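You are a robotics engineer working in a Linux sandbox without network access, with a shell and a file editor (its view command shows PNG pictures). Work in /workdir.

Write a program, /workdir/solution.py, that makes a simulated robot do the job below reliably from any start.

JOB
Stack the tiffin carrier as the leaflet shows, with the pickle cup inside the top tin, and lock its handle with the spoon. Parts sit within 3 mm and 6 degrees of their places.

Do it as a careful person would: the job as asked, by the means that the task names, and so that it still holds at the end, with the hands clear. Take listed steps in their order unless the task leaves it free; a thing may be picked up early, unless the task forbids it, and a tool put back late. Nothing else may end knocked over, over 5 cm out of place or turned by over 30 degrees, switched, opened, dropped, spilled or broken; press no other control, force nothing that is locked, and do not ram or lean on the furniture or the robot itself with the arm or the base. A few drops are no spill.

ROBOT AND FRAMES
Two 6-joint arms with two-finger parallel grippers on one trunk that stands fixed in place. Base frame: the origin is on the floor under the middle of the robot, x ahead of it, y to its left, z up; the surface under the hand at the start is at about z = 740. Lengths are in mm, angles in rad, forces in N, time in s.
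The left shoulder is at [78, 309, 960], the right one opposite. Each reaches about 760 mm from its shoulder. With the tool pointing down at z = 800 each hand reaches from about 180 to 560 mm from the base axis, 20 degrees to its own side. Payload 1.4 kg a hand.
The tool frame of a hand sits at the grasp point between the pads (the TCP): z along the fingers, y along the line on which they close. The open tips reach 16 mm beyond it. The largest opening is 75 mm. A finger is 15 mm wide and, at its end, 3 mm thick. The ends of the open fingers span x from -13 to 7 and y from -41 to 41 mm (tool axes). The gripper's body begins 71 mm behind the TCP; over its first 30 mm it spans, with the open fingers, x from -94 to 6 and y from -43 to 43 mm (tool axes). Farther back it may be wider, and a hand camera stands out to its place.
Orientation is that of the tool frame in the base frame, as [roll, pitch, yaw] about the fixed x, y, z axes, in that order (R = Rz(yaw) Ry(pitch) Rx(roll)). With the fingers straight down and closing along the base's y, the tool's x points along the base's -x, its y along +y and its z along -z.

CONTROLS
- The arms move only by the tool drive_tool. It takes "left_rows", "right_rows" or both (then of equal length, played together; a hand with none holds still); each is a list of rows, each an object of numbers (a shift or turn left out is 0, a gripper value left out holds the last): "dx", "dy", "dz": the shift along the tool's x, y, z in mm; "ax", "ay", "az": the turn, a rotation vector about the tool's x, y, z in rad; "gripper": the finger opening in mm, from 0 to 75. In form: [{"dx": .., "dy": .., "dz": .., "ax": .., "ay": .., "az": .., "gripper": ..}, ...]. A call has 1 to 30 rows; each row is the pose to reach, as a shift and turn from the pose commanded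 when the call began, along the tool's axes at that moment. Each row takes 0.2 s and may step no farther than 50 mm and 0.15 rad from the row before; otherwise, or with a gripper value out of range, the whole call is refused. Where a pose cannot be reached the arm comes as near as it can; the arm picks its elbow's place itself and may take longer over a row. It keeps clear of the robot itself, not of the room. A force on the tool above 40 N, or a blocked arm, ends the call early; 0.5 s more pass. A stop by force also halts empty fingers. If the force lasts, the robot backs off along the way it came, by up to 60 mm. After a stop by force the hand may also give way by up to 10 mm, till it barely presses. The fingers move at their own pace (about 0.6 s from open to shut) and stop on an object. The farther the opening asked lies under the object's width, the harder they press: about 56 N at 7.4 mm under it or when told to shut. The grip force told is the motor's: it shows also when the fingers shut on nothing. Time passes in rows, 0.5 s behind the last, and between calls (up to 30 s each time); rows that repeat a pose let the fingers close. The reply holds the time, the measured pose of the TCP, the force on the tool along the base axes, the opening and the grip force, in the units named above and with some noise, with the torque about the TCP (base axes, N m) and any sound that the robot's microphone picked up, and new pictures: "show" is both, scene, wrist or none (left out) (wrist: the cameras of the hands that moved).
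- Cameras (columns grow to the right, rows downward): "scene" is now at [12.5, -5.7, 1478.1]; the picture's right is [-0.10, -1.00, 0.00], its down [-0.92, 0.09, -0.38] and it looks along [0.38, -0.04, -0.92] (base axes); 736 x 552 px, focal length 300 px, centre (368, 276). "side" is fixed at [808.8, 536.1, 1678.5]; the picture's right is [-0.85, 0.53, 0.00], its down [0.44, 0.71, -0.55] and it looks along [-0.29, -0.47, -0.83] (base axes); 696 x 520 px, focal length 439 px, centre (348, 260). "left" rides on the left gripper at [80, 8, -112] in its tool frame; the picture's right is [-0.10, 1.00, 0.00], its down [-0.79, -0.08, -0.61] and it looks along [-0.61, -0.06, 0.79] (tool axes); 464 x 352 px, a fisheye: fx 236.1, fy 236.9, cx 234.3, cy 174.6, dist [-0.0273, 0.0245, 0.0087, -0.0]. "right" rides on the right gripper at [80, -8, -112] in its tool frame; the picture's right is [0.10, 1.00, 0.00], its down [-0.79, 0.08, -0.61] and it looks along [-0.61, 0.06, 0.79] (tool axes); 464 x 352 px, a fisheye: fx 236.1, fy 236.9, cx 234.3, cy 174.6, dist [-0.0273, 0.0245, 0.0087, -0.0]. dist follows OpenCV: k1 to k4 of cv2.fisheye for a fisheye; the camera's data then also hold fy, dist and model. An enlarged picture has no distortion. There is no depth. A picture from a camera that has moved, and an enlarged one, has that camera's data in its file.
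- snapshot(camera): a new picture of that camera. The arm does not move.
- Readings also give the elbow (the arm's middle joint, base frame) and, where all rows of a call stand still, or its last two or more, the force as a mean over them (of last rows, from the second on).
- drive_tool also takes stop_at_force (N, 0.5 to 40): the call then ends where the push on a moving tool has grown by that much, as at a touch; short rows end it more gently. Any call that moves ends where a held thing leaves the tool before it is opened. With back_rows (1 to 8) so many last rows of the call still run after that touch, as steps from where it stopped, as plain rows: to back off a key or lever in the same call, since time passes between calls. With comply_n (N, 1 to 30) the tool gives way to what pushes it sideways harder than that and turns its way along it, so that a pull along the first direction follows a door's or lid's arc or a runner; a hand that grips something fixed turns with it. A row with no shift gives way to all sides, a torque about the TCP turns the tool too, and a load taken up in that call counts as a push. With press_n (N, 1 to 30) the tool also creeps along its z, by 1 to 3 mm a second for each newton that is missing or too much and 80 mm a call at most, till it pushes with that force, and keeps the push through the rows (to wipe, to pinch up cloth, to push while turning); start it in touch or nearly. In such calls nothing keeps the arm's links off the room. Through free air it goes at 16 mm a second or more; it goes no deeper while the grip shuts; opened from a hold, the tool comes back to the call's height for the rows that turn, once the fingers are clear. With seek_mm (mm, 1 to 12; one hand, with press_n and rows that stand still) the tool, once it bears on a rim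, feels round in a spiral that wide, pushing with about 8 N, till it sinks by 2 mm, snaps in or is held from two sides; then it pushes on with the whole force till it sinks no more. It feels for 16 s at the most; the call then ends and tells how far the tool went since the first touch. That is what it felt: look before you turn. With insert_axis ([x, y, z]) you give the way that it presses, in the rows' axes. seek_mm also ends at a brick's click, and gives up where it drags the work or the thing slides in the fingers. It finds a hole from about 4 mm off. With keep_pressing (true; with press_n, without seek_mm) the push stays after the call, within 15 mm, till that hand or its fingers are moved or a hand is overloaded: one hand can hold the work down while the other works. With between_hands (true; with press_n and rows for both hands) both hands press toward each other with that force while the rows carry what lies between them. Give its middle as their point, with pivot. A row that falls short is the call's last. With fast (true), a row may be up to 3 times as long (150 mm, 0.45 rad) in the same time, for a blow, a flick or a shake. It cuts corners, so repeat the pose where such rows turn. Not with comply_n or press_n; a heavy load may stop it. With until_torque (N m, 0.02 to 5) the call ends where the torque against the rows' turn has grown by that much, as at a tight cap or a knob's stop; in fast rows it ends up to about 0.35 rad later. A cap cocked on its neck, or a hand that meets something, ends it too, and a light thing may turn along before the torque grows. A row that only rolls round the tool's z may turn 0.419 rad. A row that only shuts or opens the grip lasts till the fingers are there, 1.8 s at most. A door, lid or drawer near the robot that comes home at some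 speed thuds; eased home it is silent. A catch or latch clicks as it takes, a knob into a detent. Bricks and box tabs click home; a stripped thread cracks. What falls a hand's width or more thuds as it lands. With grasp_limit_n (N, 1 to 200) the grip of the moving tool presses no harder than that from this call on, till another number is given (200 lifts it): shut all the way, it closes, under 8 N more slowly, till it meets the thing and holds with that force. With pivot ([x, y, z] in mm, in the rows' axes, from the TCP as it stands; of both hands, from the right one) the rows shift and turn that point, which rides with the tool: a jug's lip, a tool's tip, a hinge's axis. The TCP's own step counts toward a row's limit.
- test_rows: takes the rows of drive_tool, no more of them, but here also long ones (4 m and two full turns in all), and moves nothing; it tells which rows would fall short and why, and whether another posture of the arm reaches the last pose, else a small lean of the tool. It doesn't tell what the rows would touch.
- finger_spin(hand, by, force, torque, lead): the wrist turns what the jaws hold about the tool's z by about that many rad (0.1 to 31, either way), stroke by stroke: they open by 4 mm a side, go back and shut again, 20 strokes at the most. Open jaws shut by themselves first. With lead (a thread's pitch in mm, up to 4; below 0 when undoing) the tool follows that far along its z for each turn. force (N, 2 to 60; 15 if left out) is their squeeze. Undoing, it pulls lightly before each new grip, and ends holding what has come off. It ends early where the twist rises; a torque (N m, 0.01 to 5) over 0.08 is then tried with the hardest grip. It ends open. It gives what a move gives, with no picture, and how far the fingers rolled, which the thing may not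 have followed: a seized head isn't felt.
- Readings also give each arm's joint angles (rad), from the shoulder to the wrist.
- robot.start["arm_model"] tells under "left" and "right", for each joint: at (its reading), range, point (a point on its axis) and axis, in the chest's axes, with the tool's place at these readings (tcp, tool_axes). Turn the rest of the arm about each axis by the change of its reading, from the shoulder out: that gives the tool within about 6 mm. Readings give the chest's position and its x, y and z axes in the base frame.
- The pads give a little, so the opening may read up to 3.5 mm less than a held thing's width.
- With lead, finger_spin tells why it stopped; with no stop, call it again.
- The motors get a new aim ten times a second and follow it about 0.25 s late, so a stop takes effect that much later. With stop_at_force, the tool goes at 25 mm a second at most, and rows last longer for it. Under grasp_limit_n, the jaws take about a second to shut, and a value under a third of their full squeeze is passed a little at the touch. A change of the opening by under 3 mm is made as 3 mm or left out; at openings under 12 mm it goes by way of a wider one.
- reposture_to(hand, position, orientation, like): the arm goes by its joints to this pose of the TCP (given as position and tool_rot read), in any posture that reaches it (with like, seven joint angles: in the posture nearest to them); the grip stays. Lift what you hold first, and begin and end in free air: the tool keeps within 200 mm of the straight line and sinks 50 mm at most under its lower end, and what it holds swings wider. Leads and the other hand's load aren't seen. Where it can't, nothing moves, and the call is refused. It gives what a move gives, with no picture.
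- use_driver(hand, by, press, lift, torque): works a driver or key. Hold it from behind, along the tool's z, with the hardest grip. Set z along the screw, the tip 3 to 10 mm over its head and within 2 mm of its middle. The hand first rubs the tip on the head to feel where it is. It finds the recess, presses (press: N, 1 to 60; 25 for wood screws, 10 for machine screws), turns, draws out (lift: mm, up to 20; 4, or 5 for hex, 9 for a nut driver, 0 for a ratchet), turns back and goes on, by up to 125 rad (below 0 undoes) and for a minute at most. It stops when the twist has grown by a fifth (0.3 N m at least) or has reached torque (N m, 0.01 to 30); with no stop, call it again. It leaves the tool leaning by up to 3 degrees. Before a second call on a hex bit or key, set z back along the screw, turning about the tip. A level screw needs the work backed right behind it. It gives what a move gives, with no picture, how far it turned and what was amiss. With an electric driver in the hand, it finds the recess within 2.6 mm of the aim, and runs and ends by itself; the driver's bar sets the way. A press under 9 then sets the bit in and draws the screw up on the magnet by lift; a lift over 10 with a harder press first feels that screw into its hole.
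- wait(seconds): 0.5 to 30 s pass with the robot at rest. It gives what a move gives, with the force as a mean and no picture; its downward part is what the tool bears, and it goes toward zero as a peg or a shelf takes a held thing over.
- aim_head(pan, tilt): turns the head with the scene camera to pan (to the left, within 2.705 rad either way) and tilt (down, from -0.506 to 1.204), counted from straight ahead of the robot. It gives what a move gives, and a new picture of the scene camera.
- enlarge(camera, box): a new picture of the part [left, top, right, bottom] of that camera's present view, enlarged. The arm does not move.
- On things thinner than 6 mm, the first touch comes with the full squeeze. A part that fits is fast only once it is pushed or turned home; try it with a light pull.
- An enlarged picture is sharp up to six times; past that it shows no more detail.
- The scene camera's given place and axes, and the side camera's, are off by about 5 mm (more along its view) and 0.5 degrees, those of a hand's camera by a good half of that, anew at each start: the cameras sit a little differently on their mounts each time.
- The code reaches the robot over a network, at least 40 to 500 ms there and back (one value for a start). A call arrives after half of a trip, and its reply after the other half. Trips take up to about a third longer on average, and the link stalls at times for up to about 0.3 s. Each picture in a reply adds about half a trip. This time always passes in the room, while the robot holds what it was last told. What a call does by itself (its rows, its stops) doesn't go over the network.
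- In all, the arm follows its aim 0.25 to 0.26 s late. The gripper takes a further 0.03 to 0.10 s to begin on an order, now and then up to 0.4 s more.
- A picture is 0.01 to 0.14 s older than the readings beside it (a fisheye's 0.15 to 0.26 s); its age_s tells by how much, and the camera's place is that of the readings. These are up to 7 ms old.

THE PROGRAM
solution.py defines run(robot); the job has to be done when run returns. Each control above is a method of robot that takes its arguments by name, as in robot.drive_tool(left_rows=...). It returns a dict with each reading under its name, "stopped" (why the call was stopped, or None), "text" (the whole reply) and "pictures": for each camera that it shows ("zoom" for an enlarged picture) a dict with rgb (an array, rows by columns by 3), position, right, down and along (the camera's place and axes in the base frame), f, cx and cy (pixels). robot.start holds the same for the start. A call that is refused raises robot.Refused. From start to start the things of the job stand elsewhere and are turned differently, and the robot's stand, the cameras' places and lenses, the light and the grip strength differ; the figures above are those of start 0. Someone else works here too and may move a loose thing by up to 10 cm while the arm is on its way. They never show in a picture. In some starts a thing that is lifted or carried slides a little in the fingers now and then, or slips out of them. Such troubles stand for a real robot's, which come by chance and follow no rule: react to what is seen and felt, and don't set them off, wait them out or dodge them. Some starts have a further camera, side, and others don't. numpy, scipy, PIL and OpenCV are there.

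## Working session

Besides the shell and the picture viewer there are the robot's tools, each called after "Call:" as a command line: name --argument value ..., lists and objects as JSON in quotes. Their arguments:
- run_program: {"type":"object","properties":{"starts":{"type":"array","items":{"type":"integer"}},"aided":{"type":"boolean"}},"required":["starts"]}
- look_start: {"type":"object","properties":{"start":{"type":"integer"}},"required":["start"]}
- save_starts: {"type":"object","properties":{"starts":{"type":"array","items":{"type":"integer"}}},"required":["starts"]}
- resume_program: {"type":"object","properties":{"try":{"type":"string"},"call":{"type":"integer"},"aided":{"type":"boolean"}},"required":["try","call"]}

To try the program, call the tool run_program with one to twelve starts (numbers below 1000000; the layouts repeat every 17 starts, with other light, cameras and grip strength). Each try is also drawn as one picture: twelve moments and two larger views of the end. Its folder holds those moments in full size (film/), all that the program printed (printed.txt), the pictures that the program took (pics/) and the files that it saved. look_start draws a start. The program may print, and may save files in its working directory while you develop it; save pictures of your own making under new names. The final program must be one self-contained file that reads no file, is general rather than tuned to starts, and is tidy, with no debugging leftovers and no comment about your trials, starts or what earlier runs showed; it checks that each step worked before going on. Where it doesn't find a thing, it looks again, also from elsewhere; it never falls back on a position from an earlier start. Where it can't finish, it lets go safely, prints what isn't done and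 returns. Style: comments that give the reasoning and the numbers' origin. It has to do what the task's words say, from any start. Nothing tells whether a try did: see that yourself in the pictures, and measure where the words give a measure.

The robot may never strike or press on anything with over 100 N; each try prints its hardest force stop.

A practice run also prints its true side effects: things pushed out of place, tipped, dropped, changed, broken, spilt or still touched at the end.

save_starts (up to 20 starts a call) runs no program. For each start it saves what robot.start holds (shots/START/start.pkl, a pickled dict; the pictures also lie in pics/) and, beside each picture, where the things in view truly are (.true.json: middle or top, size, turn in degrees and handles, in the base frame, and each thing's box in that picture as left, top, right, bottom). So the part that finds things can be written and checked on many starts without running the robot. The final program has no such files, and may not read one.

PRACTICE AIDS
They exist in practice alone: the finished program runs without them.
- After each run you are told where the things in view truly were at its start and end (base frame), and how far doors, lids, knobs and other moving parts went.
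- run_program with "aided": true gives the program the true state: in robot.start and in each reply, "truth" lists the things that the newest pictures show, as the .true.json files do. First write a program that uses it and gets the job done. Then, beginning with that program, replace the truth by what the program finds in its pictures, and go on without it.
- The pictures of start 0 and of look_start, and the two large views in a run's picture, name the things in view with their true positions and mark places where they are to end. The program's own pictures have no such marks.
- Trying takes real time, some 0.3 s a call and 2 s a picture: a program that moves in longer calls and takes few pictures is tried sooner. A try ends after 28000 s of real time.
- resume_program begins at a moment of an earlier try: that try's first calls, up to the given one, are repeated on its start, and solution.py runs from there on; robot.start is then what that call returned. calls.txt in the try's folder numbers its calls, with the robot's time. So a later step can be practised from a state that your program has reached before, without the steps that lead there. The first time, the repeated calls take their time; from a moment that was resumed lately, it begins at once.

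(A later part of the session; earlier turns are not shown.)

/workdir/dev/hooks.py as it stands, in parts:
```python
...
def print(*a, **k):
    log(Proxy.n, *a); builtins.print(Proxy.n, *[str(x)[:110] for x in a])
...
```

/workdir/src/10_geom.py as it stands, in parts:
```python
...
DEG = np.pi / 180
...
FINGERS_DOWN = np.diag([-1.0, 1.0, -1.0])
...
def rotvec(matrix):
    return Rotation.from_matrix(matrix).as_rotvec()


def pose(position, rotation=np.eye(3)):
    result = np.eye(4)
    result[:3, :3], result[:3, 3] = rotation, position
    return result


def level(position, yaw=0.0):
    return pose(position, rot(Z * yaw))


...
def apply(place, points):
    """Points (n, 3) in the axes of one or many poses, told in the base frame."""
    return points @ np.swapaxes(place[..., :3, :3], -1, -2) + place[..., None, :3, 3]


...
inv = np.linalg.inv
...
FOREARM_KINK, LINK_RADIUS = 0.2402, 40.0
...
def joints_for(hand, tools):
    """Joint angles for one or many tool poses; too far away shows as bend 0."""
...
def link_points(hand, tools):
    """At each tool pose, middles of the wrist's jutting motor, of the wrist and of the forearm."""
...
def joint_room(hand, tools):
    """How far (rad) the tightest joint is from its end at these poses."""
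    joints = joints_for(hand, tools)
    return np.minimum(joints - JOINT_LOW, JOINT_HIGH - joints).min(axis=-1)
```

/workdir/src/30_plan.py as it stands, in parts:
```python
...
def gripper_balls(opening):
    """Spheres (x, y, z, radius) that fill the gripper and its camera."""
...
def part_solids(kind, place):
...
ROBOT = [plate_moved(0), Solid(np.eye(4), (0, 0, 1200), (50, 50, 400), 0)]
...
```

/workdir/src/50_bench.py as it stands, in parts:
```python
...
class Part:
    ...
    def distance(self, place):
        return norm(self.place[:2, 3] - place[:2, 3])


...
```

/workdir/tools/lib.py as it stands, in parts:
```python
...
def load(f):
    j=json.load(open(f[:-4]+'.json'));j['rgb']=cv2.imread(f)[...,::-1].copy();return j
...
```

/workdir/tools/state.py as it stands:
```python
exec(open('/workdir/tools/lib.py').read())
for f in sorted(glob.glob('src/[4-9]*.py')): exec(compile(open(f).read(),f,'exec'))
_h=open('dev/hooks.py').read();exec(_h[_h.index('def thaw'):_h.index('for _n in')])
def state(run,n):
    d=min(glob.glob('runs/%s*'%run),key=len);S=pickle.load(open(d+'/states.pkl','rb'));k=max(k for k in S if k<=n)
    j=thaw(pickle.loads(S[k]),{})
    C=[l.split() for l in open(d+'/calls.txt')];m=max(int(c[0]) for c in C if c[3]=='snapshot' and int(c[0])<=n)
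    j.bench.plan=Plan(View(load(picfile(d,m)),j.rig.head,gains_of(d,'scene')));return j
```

View /workdir/runs/062_start282/film.png

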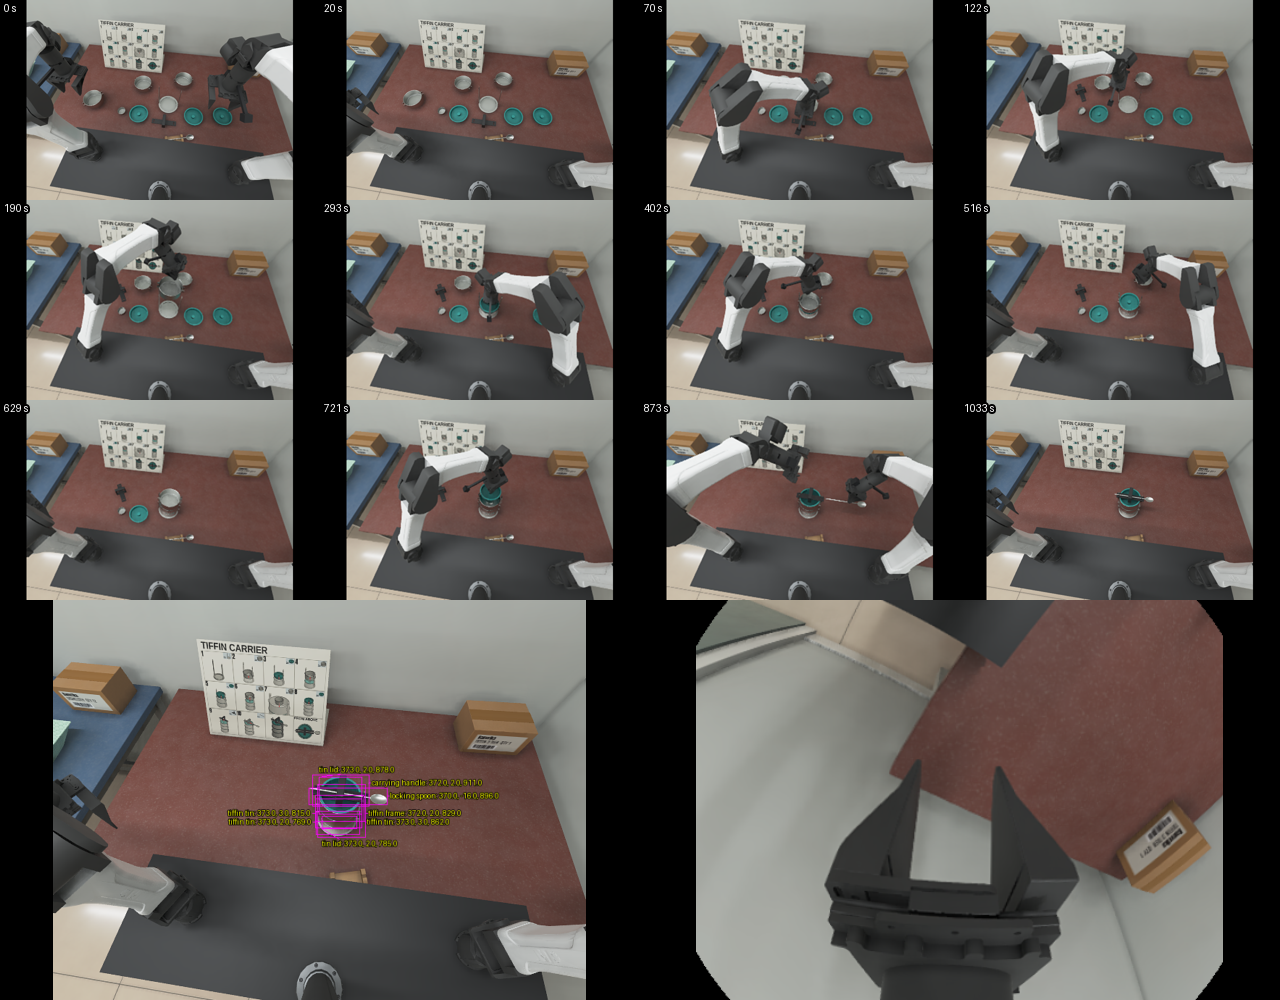

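```bash
cd /workdir; sed -n 27,45p runs/062_start282/calls.txt; cat tools/raw.py | head -30; ls runs/062_start282/pics | grep png | sed -n 18,40p | tr '\n' ' '; grep -l "was blocked" runs/*/printed.txt; echo; grep -n -A14 "TAKE.*handle" runs/060_start265/log.txt | head -16 | cut -c1-180
```

```text
27 30.2 s snapshot
28 34.8 s drive_tool
29 39.3 s drive_tool
30 39.5 s enlarge
31 43.4 s drive_tool
32 43.6 s enlarge
33 46.1 s drive_tool
34 46.4 s enlarge
35 48.1 s drive_tool
36 50.0 s drive_tool
37 54.1 s drive_tool
38 55.0 s reposture_to
39 59.5 s drive_tool
40 59.7 s enlarge
41 60.2 s enlarge
42 60.7 s enlarge
43 61.3 s snapshot
44 63.2 s enlarge
45 69.8 s drive_tool
# raw.py cols width RUN n n ... : plain pictures by file number -> view/a.png
import sys,glob,cv2,numpy as np
c,w=int(sys.argv[1]),int(sys.argv[2]);T=[]
for n in sys.argv[4:]:
    im=cv2.imread(glob.glob('/workdir/runs/%s/pics/%03d_*.[pj][np]g'%(sys.argv[3],int(n)))[0]);s=w/max(im.shape[:2]);im=cv2.resize(im,None,fx=s,fy=s,interpolation=cv2.INTER_AREA)
    t=np.zeros((w,w,3),np.uint8);t[:im.shape[0],:im.shape[1]]=im[:w,:w];cv2.putText(t,n,(3,16),0,.6,(0,255,0),1);T.append(t)
T+=[0*T[0]]*(-len(T)%c);cv2.imwrite('/workdir/view/a.png',np.vstack([np.hstack(T[i:i+c]) for i in range(0,len(T),c)]))
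017_zoom.png 018_zoom.png 019_zoom.png 020_zoom.png 021_zoom.png 022_zoom.png 023_zoom.png 025_zoom.png 026_scene.png 027_scene.png 028_scene.png 029_scene.png 033_zoom.png 035_zoom.png 038_zoom.png 046_zoom.png 047_zoom.png 048_zoom.png 049_scene.png 050_zoom.png 053_zoom.png 055_zoom.png 058_zoom.png runs/009_start2/printed.txt
runs/034_start0/printed.txt
runs/034_start2/printed.txt
runs/044_start107/printed.txt
runs/062_start282/printed.txt

17:TAKE 24 t=11 handle left [288.3  21.8 740. ] -> [450. 320. 740.] lean 0 cost 1.2 across
18-   grip 25 38 -> 38.0 shift [0. 0. 0.] skew [0. 0. 0.] sag [0. 0. 0. 0. 0. 0.] F [0.2 0.6 0.2]
19-  27 sight_part handle 0.65/0.65 [282.5  11.6 742.7] t1.4 y94 d[ -5.8 -10.2   2.7] r[-1.3  0.1  3.6] F[-2  3  1] 
20-  29 sight_part handle 0.69/0.67 [288.9  20.6 739.5] t5.1 y90 d[ 0.6 -1.2 -0.5] r[-0.2  5.1 -0.1] F[-1  2  1] 
21-  31 sight_part handle 0.77/0.77 [288.8  24.3 740. ] t1.2 y90 d[0.5 2.6 0. ] r[0.5 1.1 0.4] F[-4  2  1] 
22-  36 sight_part handle 0.73/0.70 [285.4  21.  739.4] t0.6 y90 d[-2.9 -0.8 -0.6] r[-0.  -0.6 -0.1] F[0 0 0] 
23-  39 sight_part handle 0.71/0.68 [288.4  21.2 740.1] t0.2 y90 d[ 0.1 -0.6  0.1] r[-0.1  0.1 -0.1] F[0 0 0] 
24-   grip 40 0 -> 16.9 shift [ 0.8  8.1 -2.4] skew [ 1.3 -5.8 -3.7] sag [-1.2 -2.9 -0.9  1.   1.1  0.8] F [-0.2  0.5  0.2]
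25-  42 sight_load handle 0.82/0.65 [287.1  22.9 769.5] t4.5 y90 d[-0.7  0.2  0.1] r[ 0.3 -4.5  0. ] F[ 0  0 -2] 
26-     in hand off [ 0.9  0.2 -0.1] [-0.3 -4.5 -0. ]
27-  44 sight_load handle 0.90/0.72 [448.2 320.5 788.6] t0.6 y-180 d[-0.1  0.  -0. ] r[0.3 0.1 0. ] F[-6  0 -1] 
28-     in hand off [ 0.9  0.3 -0.1] [-0.4 -4.8 -0.1]
29-  45 watch      handle 1.00/0.80 [449.6 320.  787.7] t1.2 y176 d[ 1.5 -0.5 -0.9] r[ 0.5 -0.  -3.8] F[-6  0 -1] 
30-  47 watch      handle 0.70/0.56 [449.  318.3 753.7] t0.7 y179 d[ 0.  -2.2 -0.3] r[ 0.1  0.2 -0.3] F[1 0 1] 
31-   grip 49 38 -> 38.0 shift [ 1.6 -3.2 -1.2] skew [ 0.6  0.1 -4.1] sag [-0.6 -1.4 -0.4  0.5  0.5  0.4] F [-0.3 -0.3  1.7]
--
```

```bash
cd /workdir; python3 tools/raw.py 3 420 062_start282 33 35 38 29 49 50; for n in 033 035 038 053 055 058; do python3 -c "
import json,glob
d=json.load(open(glob.glob('runs/062_start282/pics/${n}_*.json')[0]));print('$n',{k:d[k] for k in d if k in('position','along')})"; done; sed -n 45,68p runs/062_start282/calls.txt | tr '\n' ';'
```

```text
033 {'position': [200.0, 27.4, 953.3], 'along': [0.6052, -0.0649, -0.7934]}
035 {'position': [212.1, 20.3, 929.9], 'along': [0.561, -0.0483, -0.8265]}
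038 {'position': [212.9, 20.9, 908.9], 'along': [0.5492, -0.0449, -0.8345]}
053 {'position': [176.2, 26.7, 938.6], 'along': [0.7362, -0.0613, -0.674]}
055 {'position': [180.5, 19.5, 910.5], 'along': [0.7333, -0.0427, -0.6786]}
058 {'position': [181.6, 19.2, 888.7], 'along': [0.7346, -0.0414, -0.6773]}
45 69.8 s drive_tool;46 70.0 s enlarge;47 73.7 s drive_tool;48 73.9 s enlarge;49 76.5 s drive_tool;50 76.7 s enlarge;51 78.7 s drive_tool;52 81.0 s drive_tool;53 81.2 s enlarge;54 87.5 s drive_tool;55 87.7 s enlarge;56 88.5 s enlarge;57 91.3 s drive_tool;58 91.5 s enlarge;59 94.4 s drive_tool;60 95.9 s drive_tool;61 97.9 s drive_tool;62 99.6 s drive_tool;63 104.5 s drive_tool;64 104.7 s enlarge;65 105.2 s enlarge;66 105.8 s enlarge;67 106.3 s snapshot;68 110.0 s drive_tool;
```

View /workdir/view/a.png

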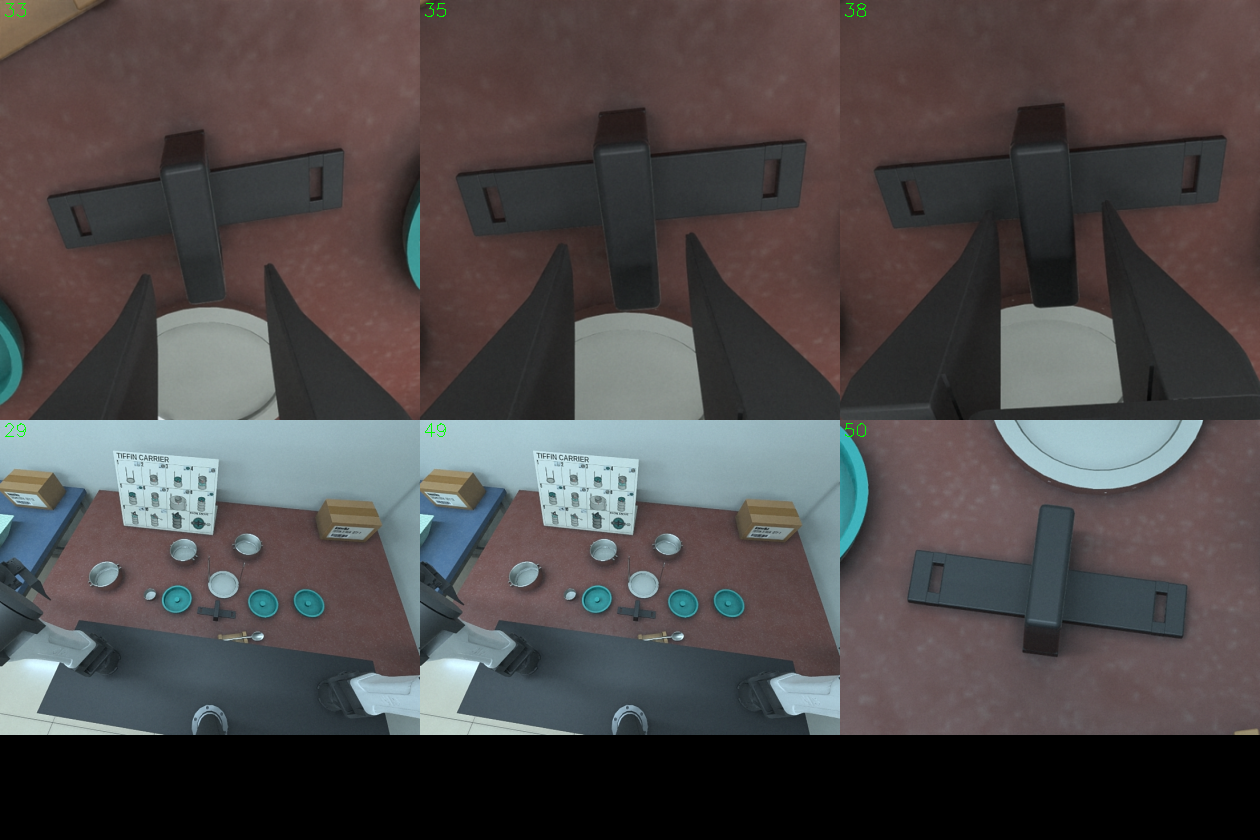

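```bash
cd /workdir; cat > tools/t_282.py <<'E'
exec(open('/workdir/tools/state.py').read())
import json
np.set_printoptions(precision=2,suppress=True,linewidth=200)
def cam(n):
    d=json.load(open(glob.glob('runs/062_start282/pics/%03d_*.json'%n)[0]));return pose(d['position'],np.array([d['right'],d['down'],d['along']]).T)
mount=pose((80,8,-112),np.array([[-0.10,1,0],[-0.79,-0.08,-0.61],[-0.61,-0.06,0.79]]).T)
u,_,vt=np.linalg.svd(mount[:3,:3]);mount[:3,:3]=u@vt
frame=level(np.array([404,7,740.]),-95*DEG)
for n in (33,35,38,53,55,58):
    t=cam(n)@inv(mount);print(n,'tcp',t[:3,3],'tilt',rotvec(t[:3,:3]@FINGERS_DOWN)/DEG,'joints',joints_for('left',t),'room %.2f'%joint_room('left',t))
    b=gripper_balls(38);P=apply(t,b[:,:3]);Lk=link_points('left',t[None])[0]
    for name,S in (('frame',part_solids('frame',frame)),('plate',ROBOT[:1]),('column',ROBOT[1:2]),('feet',ROBOT[2:])):
        print('    ',name,'gripper %.0f'%min((s.distance(P)-b[:,3]).min() for s in S),'links',np.min([s.distance(Lk)-LINK_RADIUS for s in S],axis=0).round())
E
python3 tools/t_282.py
```

```text
33 tcp [279.59  18.74 841.06] tilt [-0.43  0.22  0.13] joints [-0.81  0.54  1.46  0.9  -0.01  0.82] room 0.64
     frame gripper 28 links [ 58.  87. 115. 147. 181. 219. 260. 302. 346.]
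     plate gripper 84 links [211. 179. 205. 234. 246. 262. 282. 306. 332.]
     column gripper 117 links [276. 235. 235. 235. 212. 193. 177. 166. 160.]
     feet gripper 235 links [322. 295. 295. 295. 259. 227. 200. 180. 170.]
35 tcp [285.42  13.65 813.32] tilt [-1.61  3.57  3.41] joints [-0.78  0.63  1.45  0.85 -0.06  0.84] room 0.69
     frame gripper 20 links [ 25.  56.  83. 113. 148. 188. 230. 274. 319.]
     plate gripper 68 links [208. 172. 195. 221. 231. 246. 266. 291. 318.]
     column gripper 130 links [293. 250. 251. 251. 229. 209. 192. 179. 170.]
     feet gripper 247 links [336. 305. 306. 306. 271. 238. 210. 189. 177.]
38 tcp [284.56  14.69 791.28] tilt [-1.57  4.39  3.73] joints [-0.78  0.68  1.47  0.79 -0.07  0.84] room 0.75
     frame gripper 19 links [  6.  43.  64.  93. 129. 169. 213. 257. 303.]
     plate gripper 50 links [200. 162. 182. 206. 216. 233. 254. 280. 309.]
     column gripper 131 links [294. 252. 252. 253. 232. 213. 197. 184. 174.]
     feet gripper 247 links [338. 305. 306. 307. 274. 242. 214. 193. 180.]
53 tcp [274.41  18.54 842.18] tilt [-0.21 -9.98  0.14] joints [-0.89  0.42  1.61  0.75  0.13  0.88] room 0.79
     frame gripper 48 links [ 84. 115. 141. 171. 206. 245. 287. 329. 374.]
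     plate gripper 64 links [190. 159. 187. 218. 236. 259. 285. 313. 343.]
     column gripper 91 links [238. 200. 197. 195. 176. 161. 151. 146. 147.]
     feet gripper 225 links [292. 272. 268. 264. 230. 201. 179. 166. 163.]
55 tcp [278.28  13.63 813.47] tilt [-1.68 -9.5   3.35] joints [-0.87  0.48  1.66  0.64  0.11  0.93] room 0.90
     frame gripper 44 links [ 59.  95. 118. 145. 182. 223. 265. 309. 354.]
     plate gripper 37 links [176. 142. 167. 195. 215. 240. 269. 299. 332.]
     column gripper 95 links [243. 205. 202. 199. 182. 168. 157. 151. 149.]
     feet gripper 234 links [297. 275. 270. 265. 232. 204. 182. 169. 166.]
58 tcp [279.56  13.49 791.85] tilt [-1.76 -9.59  3.53] joints [-0.87  0.53  1.68  0.56  0.11  0.93] room 0.98
     frame gripper 43 links [ 43.  84. 103. 128. 166. 207. 249. 294. 339.]
     plate gripper 15 links [164. 128. 151. 177. 199. 225. 256. 288. 323.]
     column gripper 97 links [244. 206. 203. 200. 184. 171. 160. 153. 149.]
     feet gripper 235 links [298. 275. 270. 266. 235. 207. 185. 172. 169.]
```

```bash
cd /workdir; md5sum solution.py bak/final_061.py; wc -l solution.py; python3 -c "import ast;ast.parse(open('solution.py').read());print('parses')"; grep -nE "open\(|pickle|truth|imwrite|\.save\(|np\.load|import " solution.py
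```

```text
c8a9e8b0d5886710505ddc828d031a68  solution.py
c8a9e8b0d5886710505ddc828d031a68  bak/final_061.py
2479 solution.py
parses
10:import contextlib
11:import copy
12:import itertools
13:import re
15:import cv2
16:import numpy as np
17:from scipy.spatial.transform import Rotation
```

```bash
cd /workdir; grep -n "def link_points" -A60 src/30_plan.py | head -200
```

```text
(no output)
```

```bash
cd /workdir; wc -l src/*; grep -n "link_points\|def clearance\|clearance(" src/*.py
```

```text
   195 src/10_geom.py
   607 src/20_vision.py
   373 src/30_plan.py
   257 src/40_arm.py
   345 src/50_bench.py
   702 src/60_job.py
  2479 total
src/10_geom.py:175:def link_points(hand, tools):
src/30_plan.py:53:    motor, wrist, _, end, *_, elbow = link_points(hand, tool[None])[0]
src/30_plan.py:164:def clearance(hand, tools, balls, solids):
src/30_plan.py:170:                              least_gaps(link_points(hand, tools), LINK_RADIUS, solids)])
src/30_plan.py:267:        gap = clearance(hand, sweeps[able].reshape(-1, 4, 4), balls, solids)
src/30_plan.py:355:            gaps = clearance(hand, way, balls, solids)
src/30_plan.py:368:            gap = min(first_gap, clearance(hand, middle, balls, solids).min(), last_gap)
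```

```bash
cd /workdir; cat src/30_plan.py
```

```text
# ---------------------------------------------------------------- planning
# The gripper's shape, in tool axes, is from the task's figures and from side views: a
# finger is a triangle with a 12 mm tip at z = 16, upright on its +x side and slanting on
# the other, and it thickens from 3 mm at the tip to 26 mm at its root.


def finger_section(z):
    """A finger's least x and its thickness at this z."""
    return (np.interp(z, (-64, -50, -31, 16), (-94, -90, -50, -7)),
            np.interp(z, (-55, -12, 16), (26, 8, 3)))


def corners(middle, half):
    return np.add(middle, np.multiply(half, list(itertools.product((-1, 1), repeat=3))))


def drum(radius, low, high, middle=(0, 0, 0)):
    return np.vstack([ring(radius, z, 0, count=20)[:, :3] for z in (low, high)]) + middle


def gripper_balls(opening):
    """Spheres (x, y, z, radius) that fill the gripper and its camera."""
    balls = []
    for z in (13, 6, -2, -11, -21, -32, -44, -56):
        back, thickness = finger_section(z)
        radius = max(thickness / 2, 3)
        for x in np.linspace(back + radius, 5 - radius, int((5 - back) / (1.2 * radius + 5)) + 1):
            balls += [(x, s * (opening + thickness) / 2, z, radius) for s in (-1, 1)]
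    balls += [(x, y, -79, 14) for x in np.linspace(-83, -5, 6) for y in (-30, -10, 10, 30)]
    balls += [(-44, 0, z, 32) for z in (-110, -135, -166)]
    balls += [(x, 0, -124, 11) for x in range(-5, 75, 14)] + [(89, 0, -124, 25)]
    return np.array(balls, float)


def gripper_bodies(opening, fingers_only=False):
    """Convex bodies, 2 mm oversize, that cover the gripper in a picture."""
    bodies = []
    for s, levels in itertools.product((-1, 1), ((18, -12), (-12, -31), (-31, -50, -66))):
        bodies.append(np.array([(x, s * (opening / 2 + y), z) for z in levels
                                for x in (finger_section(z)[0] - 2, 7)
                                for y in (-1, finger_section(z)[1] + 2)]))
    bodies.append(corners((-44, 0, -79), (52, 46, 15)))
    if not fingers_only:
        bodies += [drum(33, -200, -90, (-44, 0, 0)), corners((30, 0, -124), (50, 13, 8)),
                   corners((89, 0, -124), (20, 24, 20))]
    return bodies


def link_bodies(hand, tool):
    """Convex bodies that cover the wrist and the forearm in a picture."""
    ball = LINK_RADIUS * unit(np.array(list(itertools.product((-1, 0, 1), repeat=3))))
    motor, wrist, _, end, *_, elbow = link_points(hand, tool[None])[0]
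    return [ball + motor] + [np.vstack([ball + end, ball + other]) for other in (wrist, elbow)]


def part_body(kind):
    """Points whose hull holds the part."""
    if kind == "handle":
        return np.vstack([corners((0, 0, 2.5), (71, 14, 2.5)), corners((0, 0, 23), (9, 32, 23))])
    if kind == "spoon":
        return np.vstack([corners((0, 0, 0), (100, 2.5, 2.5)), corners((BOWL, 0, -2), (15, 14, 3))])
    body = drum(RADIUS[kind], 0, HEIGHT[kind])
    if kind == "tin":
        return np.vstack([body, corners((0, 0, 36), (64, 11, 7))])
    if kind == "frame":
        return np.vstack([body, corners((0, 0, POST_TOP), (60, 7, 0))])
    return body


def part_balls(kind):
    if kind == "spoon":
        rim = drum(1, 0, 0)[:20:2] * [17, 10, 0] + BOWL * X
        return np.array([(x, 0, 0, 4) for x in np.linspace(-96, 50, 10)] + [(*p, 5) for p in rim])
    if kind == "handle":
        return np.array([(x, y, 5, 6) for x in np.linspace(-66, 66, 9) for y in (-9, 9)]
                        + [(0, y, z, 10) for y in (-24, 24) for z in (10, 36)])
    points = [drum(RADIUS[kind] - 6, 7, max(HEIGHT[kind] - 7, 7)), [(0, 0, 7)]]
    if kind == "tin":
        points.append(corners((0, 0, 36), (58, 5, 0))[::2])
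    if kind == "frame":
        points.append([(x, 0, z) for x in (-POST_X, POST_X) for z in range(30, 180, 20)])
    return np.pad(np.vstack(points), ((0, 0), (0, 1)), constant_values=7.0)


def moved_balls(place, balls):
    return np.column_stack([apply(place, balls[:, :3]), balls[:, 3]])


def laden_balls(opening, kind, in_hand):
    return np.vstack([gripper_balls(opening), moved_balls(in_hand, part_balls(kind))])


class Solid:
    """An obstacle: a box, or with a bore an upright tube (bore 0: a cylinder)."""

    def __init__(self, place, middle, half, bore=None):
        self.place, self.half, self.bore = place @ pose(middle), np.array(half, float), bore

    def distance(self, points):
        local = np.abs((points - self.place[:3, 3]) @ self.place[:3, :3])
        if self.bore is None:
            beyond = local - self.half
        else:
            radius = np.hypot(local[..., 0], local[..., 1])
            wall = np.maximum(radius - self.half[0], self.bore - radius)
            beyond = np.stack([wall, local[..., 2] - self.half[2]], axis=-1)
        return norm(np.maximum(beyond, 0)) + np.minimum(beyond.max(axis=-1), 0)


def block(x0, x1, y0, y1, z0, z1):
    low, high = np.array([x0, y0, z0]), np.array([x1, y1, z1])
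    return Solid(np.eye(4), (low + high) / 2, (high - low) / 2)


def part_solids(kind, place):
    if kind == "handle":
        return [Solid(place, (0, 0, 2.5), (71, 14, 2.5)), Solid(place, (0, 0, 23), (9, 32, 23))]
    if kind == "spoon":
        return [Solid(place, (0, 0, -8), (100, 20, 14))]  # with the rest under it
    radius, half = RADIUS[kind], HEIGHT[kind] / 2
    solids = [Solid(place, Z * half, (radius, radius, half), 53 if kind == "tin" else 0)]
    for s in (-1, 1):
        if kind == "tin":
            solids.append(Solid(place, (59 * s, 0, 36), (5, 11, 7)))
        if kind == "frame":
            solids.append(Solid(place, (POST_X * s, 0, POST_TOP / 2), (1.5, 7, POST_TOP / 2)))
    return solids


def plate_moved(ahead):
    """The robot's mounting plate, which overhangs the table's near edge."""
    return block(-80, PLATE_FRONT + ahead, -440, 440, 785, 860)


# The plate, the head column and the arms' feet, from the cameras' pictures.
PLATE_FRONT = 162
ROBOT = [plate_moved(0), Solid(np.eye(4), (0, 0, 1200), (50, 50, 400), 0)]
ROBOT += [Solid(np.eye(4), foot, (50, 50, 120), 0) for foot in ARM_FOOT.values()]


def least_gaps(points, radii, solids):
    """For each set of balls, the least gap to the obstacles, up to 60 mm."""
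    gaps, middles = np.full(len(points), 60.0), points.mean(axis=1)
    extent = (norm(points - middles[:, None]) + radii).max()
    for solid in solids:
        near = solid.distance(middles) < extent + 60
        if near.any():
            gaps[near] = np.minimum(gaps[near], (solid.distance(points[near]) - radii).min(axis=1))
    return gaps


def off_plate(readings, opening, margin=3):
    """The poses, moved just so far off the robot's plate that they leave this margin."""
    balls = gripper_balls(opening)
    radii = np.minimum(balls[:, 3], 13)  # no oversize here
    for _ in range(3):  # freeing one ball may bring another nearer
        points = apply(readings, balls[:, :3])
        gaps = np.array([least_gaps(points + step, radii, ROBOT[:1]) for step in (0 * X, X, Y, Z)])
        readings = shifted(readings, (np.maximum(margin - gaps[0], 0) * (gaps[1:] - gaps[0])).T)
    return readings


def clearance(hand, tools, balls, solids):
    """At each tool pose, the least gap that the arm and the balls on its tool leave."""
    points, radii = apply(tools, balls[:, :3]), balls[:, 3]
    # Fingertips and held parts may come right down to the table; larger balls may not.
    over_table = (points[..., 2] - radii - TABLE + np.where(radii < 13, 25, 0)).min(axis=1)
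    return np.minimum.reduce([over_table, least_gaps(points, radii, solids),
                              least_gaps(link_points(hand, tools), LINK_RADIUS, solids)])


class Grasp:
    """A way to hold a part. Grasps of one family differ only by the part's symmetry."""

    def __init__(self, kind, family, point, depth, yaw, lean, cost, roll=0.0, span=None):
        """The fingers' lowest corner lies depth under the point, their overlap centred on it."""
        self.family, self.lean, self.cost = (family, lean), lean, cost
        self.width, self.opening = span or SPANS[kind]
        axes = tool_axes(yaw, lean, roll)
        down, ahead = rot(Y * lean) @ Z, rot(Y * lean) @ X
        outline = np.array([(5, 0, -64), (5, 0, 16), (-7, 0, 16), (-50, 0, -31)], float)
        rise = (outline[1] - outline) @ down
        middle = (np.interp(depth, rise[1::-1], outline[1::-1] @ ahead)
                  + np.interp(depth, rise[1:], outline[1:] @ ahead)) / 2
        self.pad = middle * ahead + (outline[1] @ down - depth) * down
        self.tool = pose(point - axes @ self.pad, axes)  # in the part's axes
        # The way in has two stops: just over the part, and before that one drawn back along
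        # the fingers, from where the hand's camera sees the part beyond the fingertips.
        top = POST_TOP if kind == "frame" else HEIGHT[kind]
        back = -Z / np.cos(lean)
        over = (back if kind == "frame" else -down) * (top - point[2] + depth + 8)
        self.way_in = np.array([pose(over + 32 * back), pose(over), np.eye(4)])


# The opening that the fingers read on each part, and the opening with which they come to it.
SPANS = {"tin": (3.2, 22), "frame": (2.7, 24), "lid": (18.4, 36), "cup": (44.5, 58),
         "handle": (17.5, 38), "spoon": (4.5, 15)}
SHANK_HOLD = 18.0  # as near the spoon's bowl as its rest's block at x = 31 allows


def grasps_of(kind):
    """Ways to hold a part, each with a cost; a strong lean is for reach only."""
    def leans(*degrees, best=15):
        return [(d * DEG, ((d - best) / 22) ** 2) for d in degrees]

    grasps, half_turns = [], (0, np.pi)
    if kind == "tin":  # by the wall, clear of the lugs
        for angle, flip, way, (lean, cost) in itertools.product(
                np.arange(50, 131, 10) * DEG, half_turns, (-1, 1), leans(*range(0, 61, 10))):
            # At the strongest lean, only a shallow hold keeps the hand's camera off the table.
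            z, depth, cost = (41, 15, cost) if lean < 55 * DEG else (44, 9, cost + 8)
            grasps.append(Grasp(kind, (angle, way), rot(Z * (angle + flip)) @ (54, 0, z), depth,
                                angle + flip + way * np.pi / 2, lean, cost))
    elif kind == "frame":  # by a post's faces or its edges, under the window
        for flip, (lean, cost) in itertools.product(half_turns, leans(0, 10, 20, 30, 40, 50)):
            post = rot(Z * flip) @ (POST_X, 0, 150)
            for yaw in (-90, 90):
                grasps.append(Grasp(kind, yaw, post, 16, flip + yaw * DEG, lean, cost))
            for yaw in (0, 180):
                grasps.append(Grasp(kind, yaw, post, 16, flip + yaw * DEG, lean, cost + 2,
                                    span=(13.5, 36)))
    elif kind in ROUND:  # the lid by its knob, the cup across
        z, depth = (10.5, 5.5) if kind == "lid" else (19, 8)
        for yaw, (lean, cost) in itertools.product(
                np.arange(0, 360, 10) * DEG, leans(10, 20, 30, 38, 46)):
            grasps.append(Grasp(kind, None, Z * z, depth, yaw, lean, cost))
    elif kind == "bowl":
        # The spoon by its bowl's rim, where it can pivot up and down. The fingers have to meet
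        # it squarely: 20 degrees askew, it rolls out from between them. Upright, they hide it.
        for roll, (lean, cost) in itertools.product((-5, 0, 5), leans(0, 10, 20, 30, best=30)):
            grasps.append(Grasp("spoon", roll, X * BOWL, 13, np.pi, lean,
                                cost + abs(roll) / 3, roll * DEG, span=(26.5, 42)))
    elif kind == "handle":  # by the top of the arch, across it or from end to end
        for flip, (lean, cost) in itertools.product(half_turns, leans(0, 10, 20, 30, 40, best=5)):
            grasps += [Grasp(kind, "across", Z * 41, 9, flip + np.pi / 2, lean, cost),
                       Grasp(kind, "along", Z * 39, 8, flip, lean, cost + 3, span=(63, 75))]
    else:
        # The spoon by its shank; rolled where the robot's plate is in the way. It may be let go
        # 7.5 degrees off the flat on which it lay, and still settles on that; so much a family
        # spans. The wrist can't roll at the stack as far as the last family does, which leaves
        # the spoon on its next flat.
        families = [(roll, roll - 7.5) for roll in np.arange(-30, 8, 7.5)] + [(-15, -45, -52.5)]
        for rolls, (lean, cost) in itertools.product(families, leans(0, 10, 20, 30, best=22)):
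            for roll in rolls:
                # So much nearer to the block does the lower finger come, if it leans as well.
                overhang = 9 * np.tan(lean) * abs(np.sin(roll * DEG + roll_of(ON_REST)))
                grasps.append(Grasp(kind, rolls, X * (SHANK_HOLD - overhang), 4.5, np.pi, lean,
                                    cost + ((roll + 8) / 25) ** 2, -roll * DEG))
    return grasps


GRASPS = {kind: grasps_of(kind) for kind in [*HEIGHT, "bowl"]}
LEAST_ROOM, LEAST_GAP = 0.14, 5.0  # rad to a joint's end, mm to an obstacle


def strain(hand, sweeps, balls, solids):
    """Cost of each of many short moves (moves, poses, 4, 4); infinite where one can't be made.

    The tool is up to 6 degrees from where it reads. To correct that, the joints need room left,
    and the wrist up to 28 mm of reach.
    """
    room = joint_room(hand, sweeps).min(axis=1)
    cost = np.full(len(sweeps), np.inf)
    able = room > LEAST_ROOM
    if able.any():
        gap = clearance(hand, sweeps[able].reshape(-1, 4, 4), balls, solids)
        gap = gap.reshape(able.sum(), -1).min(axis=1)
        bend = joints_for(hand, sweeps[able])[..., 2].min(axis=1)
        spare = (UPPER_ARM + FOREARM) * (1 - np.cos(bend / 2))  # reach left, in mm
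        cost[able] = np.where((gap > LEAST_GAP) & (spare > 6),
                              3 * np.exp((LEAST_ROOM - room[able]) / 0.09)
                              + 4 * np.exp((LEAST_GAP - np.maximum(gap, 0)) / 6)
                              + 4 * np.exp((18 - spare) / 12) + 0.6 * np.maximum(28 - spare, 0),
                              np.inf)
    return cost


def own_cost(_, grasp):
    return grasp.cost


def best_by_family(hand, kind, place, solids, entry=None, further_cost=lambda *_: 0):
    """For each family, (cost, grasp) of its best grasp on a part at this place.

    entry lists the shifts from the place through which the held part has to come to it.
    """
    best = {}
    for opening in {grasp.opening for grasp in GRASPS[kind]}:
        grasps = [grasp for grasp in GRASPS[kind] if grasp.opening == opening]
        sweeps = place @ np.array([grasp.tool @ grasp.way_in for grasp in grasps])
        if entry is not None:
            ends = np.vstack([entry, 0 * Z])
            sweeps = np.stack([shifted(sweeps[:, -1], shift)
                               for shift in [*ends, *(ends[1:] + ends[:-1]) / 2]], axis=1)
        costs = strain(hand, sweeps, gripper_balls(opening), solids)
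        # Rolled fingers would bear on the table beside a spoon that lies there.
        tips = apply(sweeps[:, -1], corners((5, 0, 16), (0, opening / 2 + 2, 0)))[..., 2]
        for grasp, cost in zip(grasps, costs + 2 * np.maximum(TABLE - tips.min(axis=1), 0) ** 2):
            lowest = best.get(grasp.family, (np.inf,))[0]
            if cost < lowest and (cost := cost + further_cost(hand, grasp)) < lowest:
                best[grasp.family] = cost, grasp
    return best


def swung(hand, a, b, count):
    """Poses from a to b that swing round the arm's foot, which keeps them in its reach."""
    ends = []
    for tool in (a, b):
        wrist = apply(tool, WRIST_IN_TOOL[None])[0] - ARM_FOOT[hand]
        swing = np.arctan2(wrist[1], wrist[0])
        angles = Rotation.from_matrix(rot(-Z * swing) @ tool[:3, :3] @ FINGERS_DOWN).as_euler("ZXY")
        ends.append([swing, norm(wrist[:2]), wrist[2], *angles])
    swing, out, up, yaw, roll, pitch = np.linspace(*ends, count).T
    axes = Rotation.from_euler("ZXY", np.c_[yaw + swing, roll, pitch]).as_matrix() @ FINGERS_DOWN
    tools = np.tile(np.eye(4), (count, 1, 1))
    tools[:, :3, :3] = axes
    tools[:, :3, 3] = (ARM_FOOT[hand] + np.c_[out * np.cos(swing), out * np.sin(swing), up]
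                       - axes @ WRIST_IN_TOOL)
    return tools


def effort(tools):
    """Running length of a chain of poses, a radian counting as 300 mm."""
    turns = rotvec(tools[1:, :3, :3] @ np.swapaxes(tools[:-1, :3, :3], 1, 2))
    steps = np.maximum(norm(np.diff(tools[:, :3, 3], axis=0)), 300 * norm(turns))
    return np.r_[0, np.cumsum(steps)]


def paced(chain, stride):
    """Poses along a chain, stride mm apart at most, starting and ending gently."""
    along = effort(chain)
    count = int(np.ceil(along[-1] / stride))
    steps = np.ones(1) if count < 2 else np.r_[0.4, np.ones(count - 1), 0.55, 0.25]
    rows = []
    for length in np.cumsum(steps) / steps.sum() * along[-1]:
        index = np.interp(length, along, np.arange(len(chain)))
        low = min(int(index), len(chain) - 2)
        rows.append(between(chain[low], chain[low + 1], index - low))
    return rows


def route(hand, start, goal, balls, solids):
    """A chain of poses from start to goal, raised and drawn in where it must be, or None."""
    def leg(a, b):
        return swung(hand, a, b, int(effort(swung(hand, a, b, 5))[-1] / 12) + 2)

    def detours(end):
        inward = unit((ARM_FOOT[hand] - end[:3, 3]) * [1, 1, 0])
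        rises = {0} | {z - end[2, 3] for z in (860, 915, 950, 980, 1010) if z > end[2, 3]}
        sidesteps = [inward * back for back in (0, 60, 130, 220, -60)]
        sidesteps += [X * 80 + Y * 140 * np.sign(ARM_FOOT[hand][1])]  # round the back of a post
        ways = [leg(end, shifted(end, Z * up + step)) for up in sorted(rises) for step in sidesteps]
        for way in ways:
            gaps = clearance(hand, way, balls, solids)
            if joint_room(hand, way).min() > room and gaps.min() > min(gaps[0], 20) - 4:
                yield way, gaps[3:].min(initial=60) + 10  # near its ends, less has to do

    room = min(joint_room(hand, np.array([start, goal])).min() - 0.02, 0.05)
    pairs = sorted(itertools.product(detours(start), detours(goal)), key=lambda pair: norm(np.diff(
        np.array([start, *(way[-1] for way, _ in pair), goal])[:, :3, 3], axis=0)).sum())
    best, best_gap = None, 8.0
    for (leaving, first_gap), (arriving, last_gap) in pairs:
        if min(first_gap, last_gap) <= best_gap:
            continue
        middle = leg(leaving[-1], arriving[-1])
        if joint_room(hand, middle).min() > room:
            gap = min(first_gap, clearance(hand, middle, balls, solids).min(), last_gap)
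            if gap > best_gap:
                best, best_gap = np.concatenate([leaving, middle, arriving[::-1]]), gap + 1
            if gap > 26:  # covers the arm's sag and the cameras' error together
                break
    return best
```

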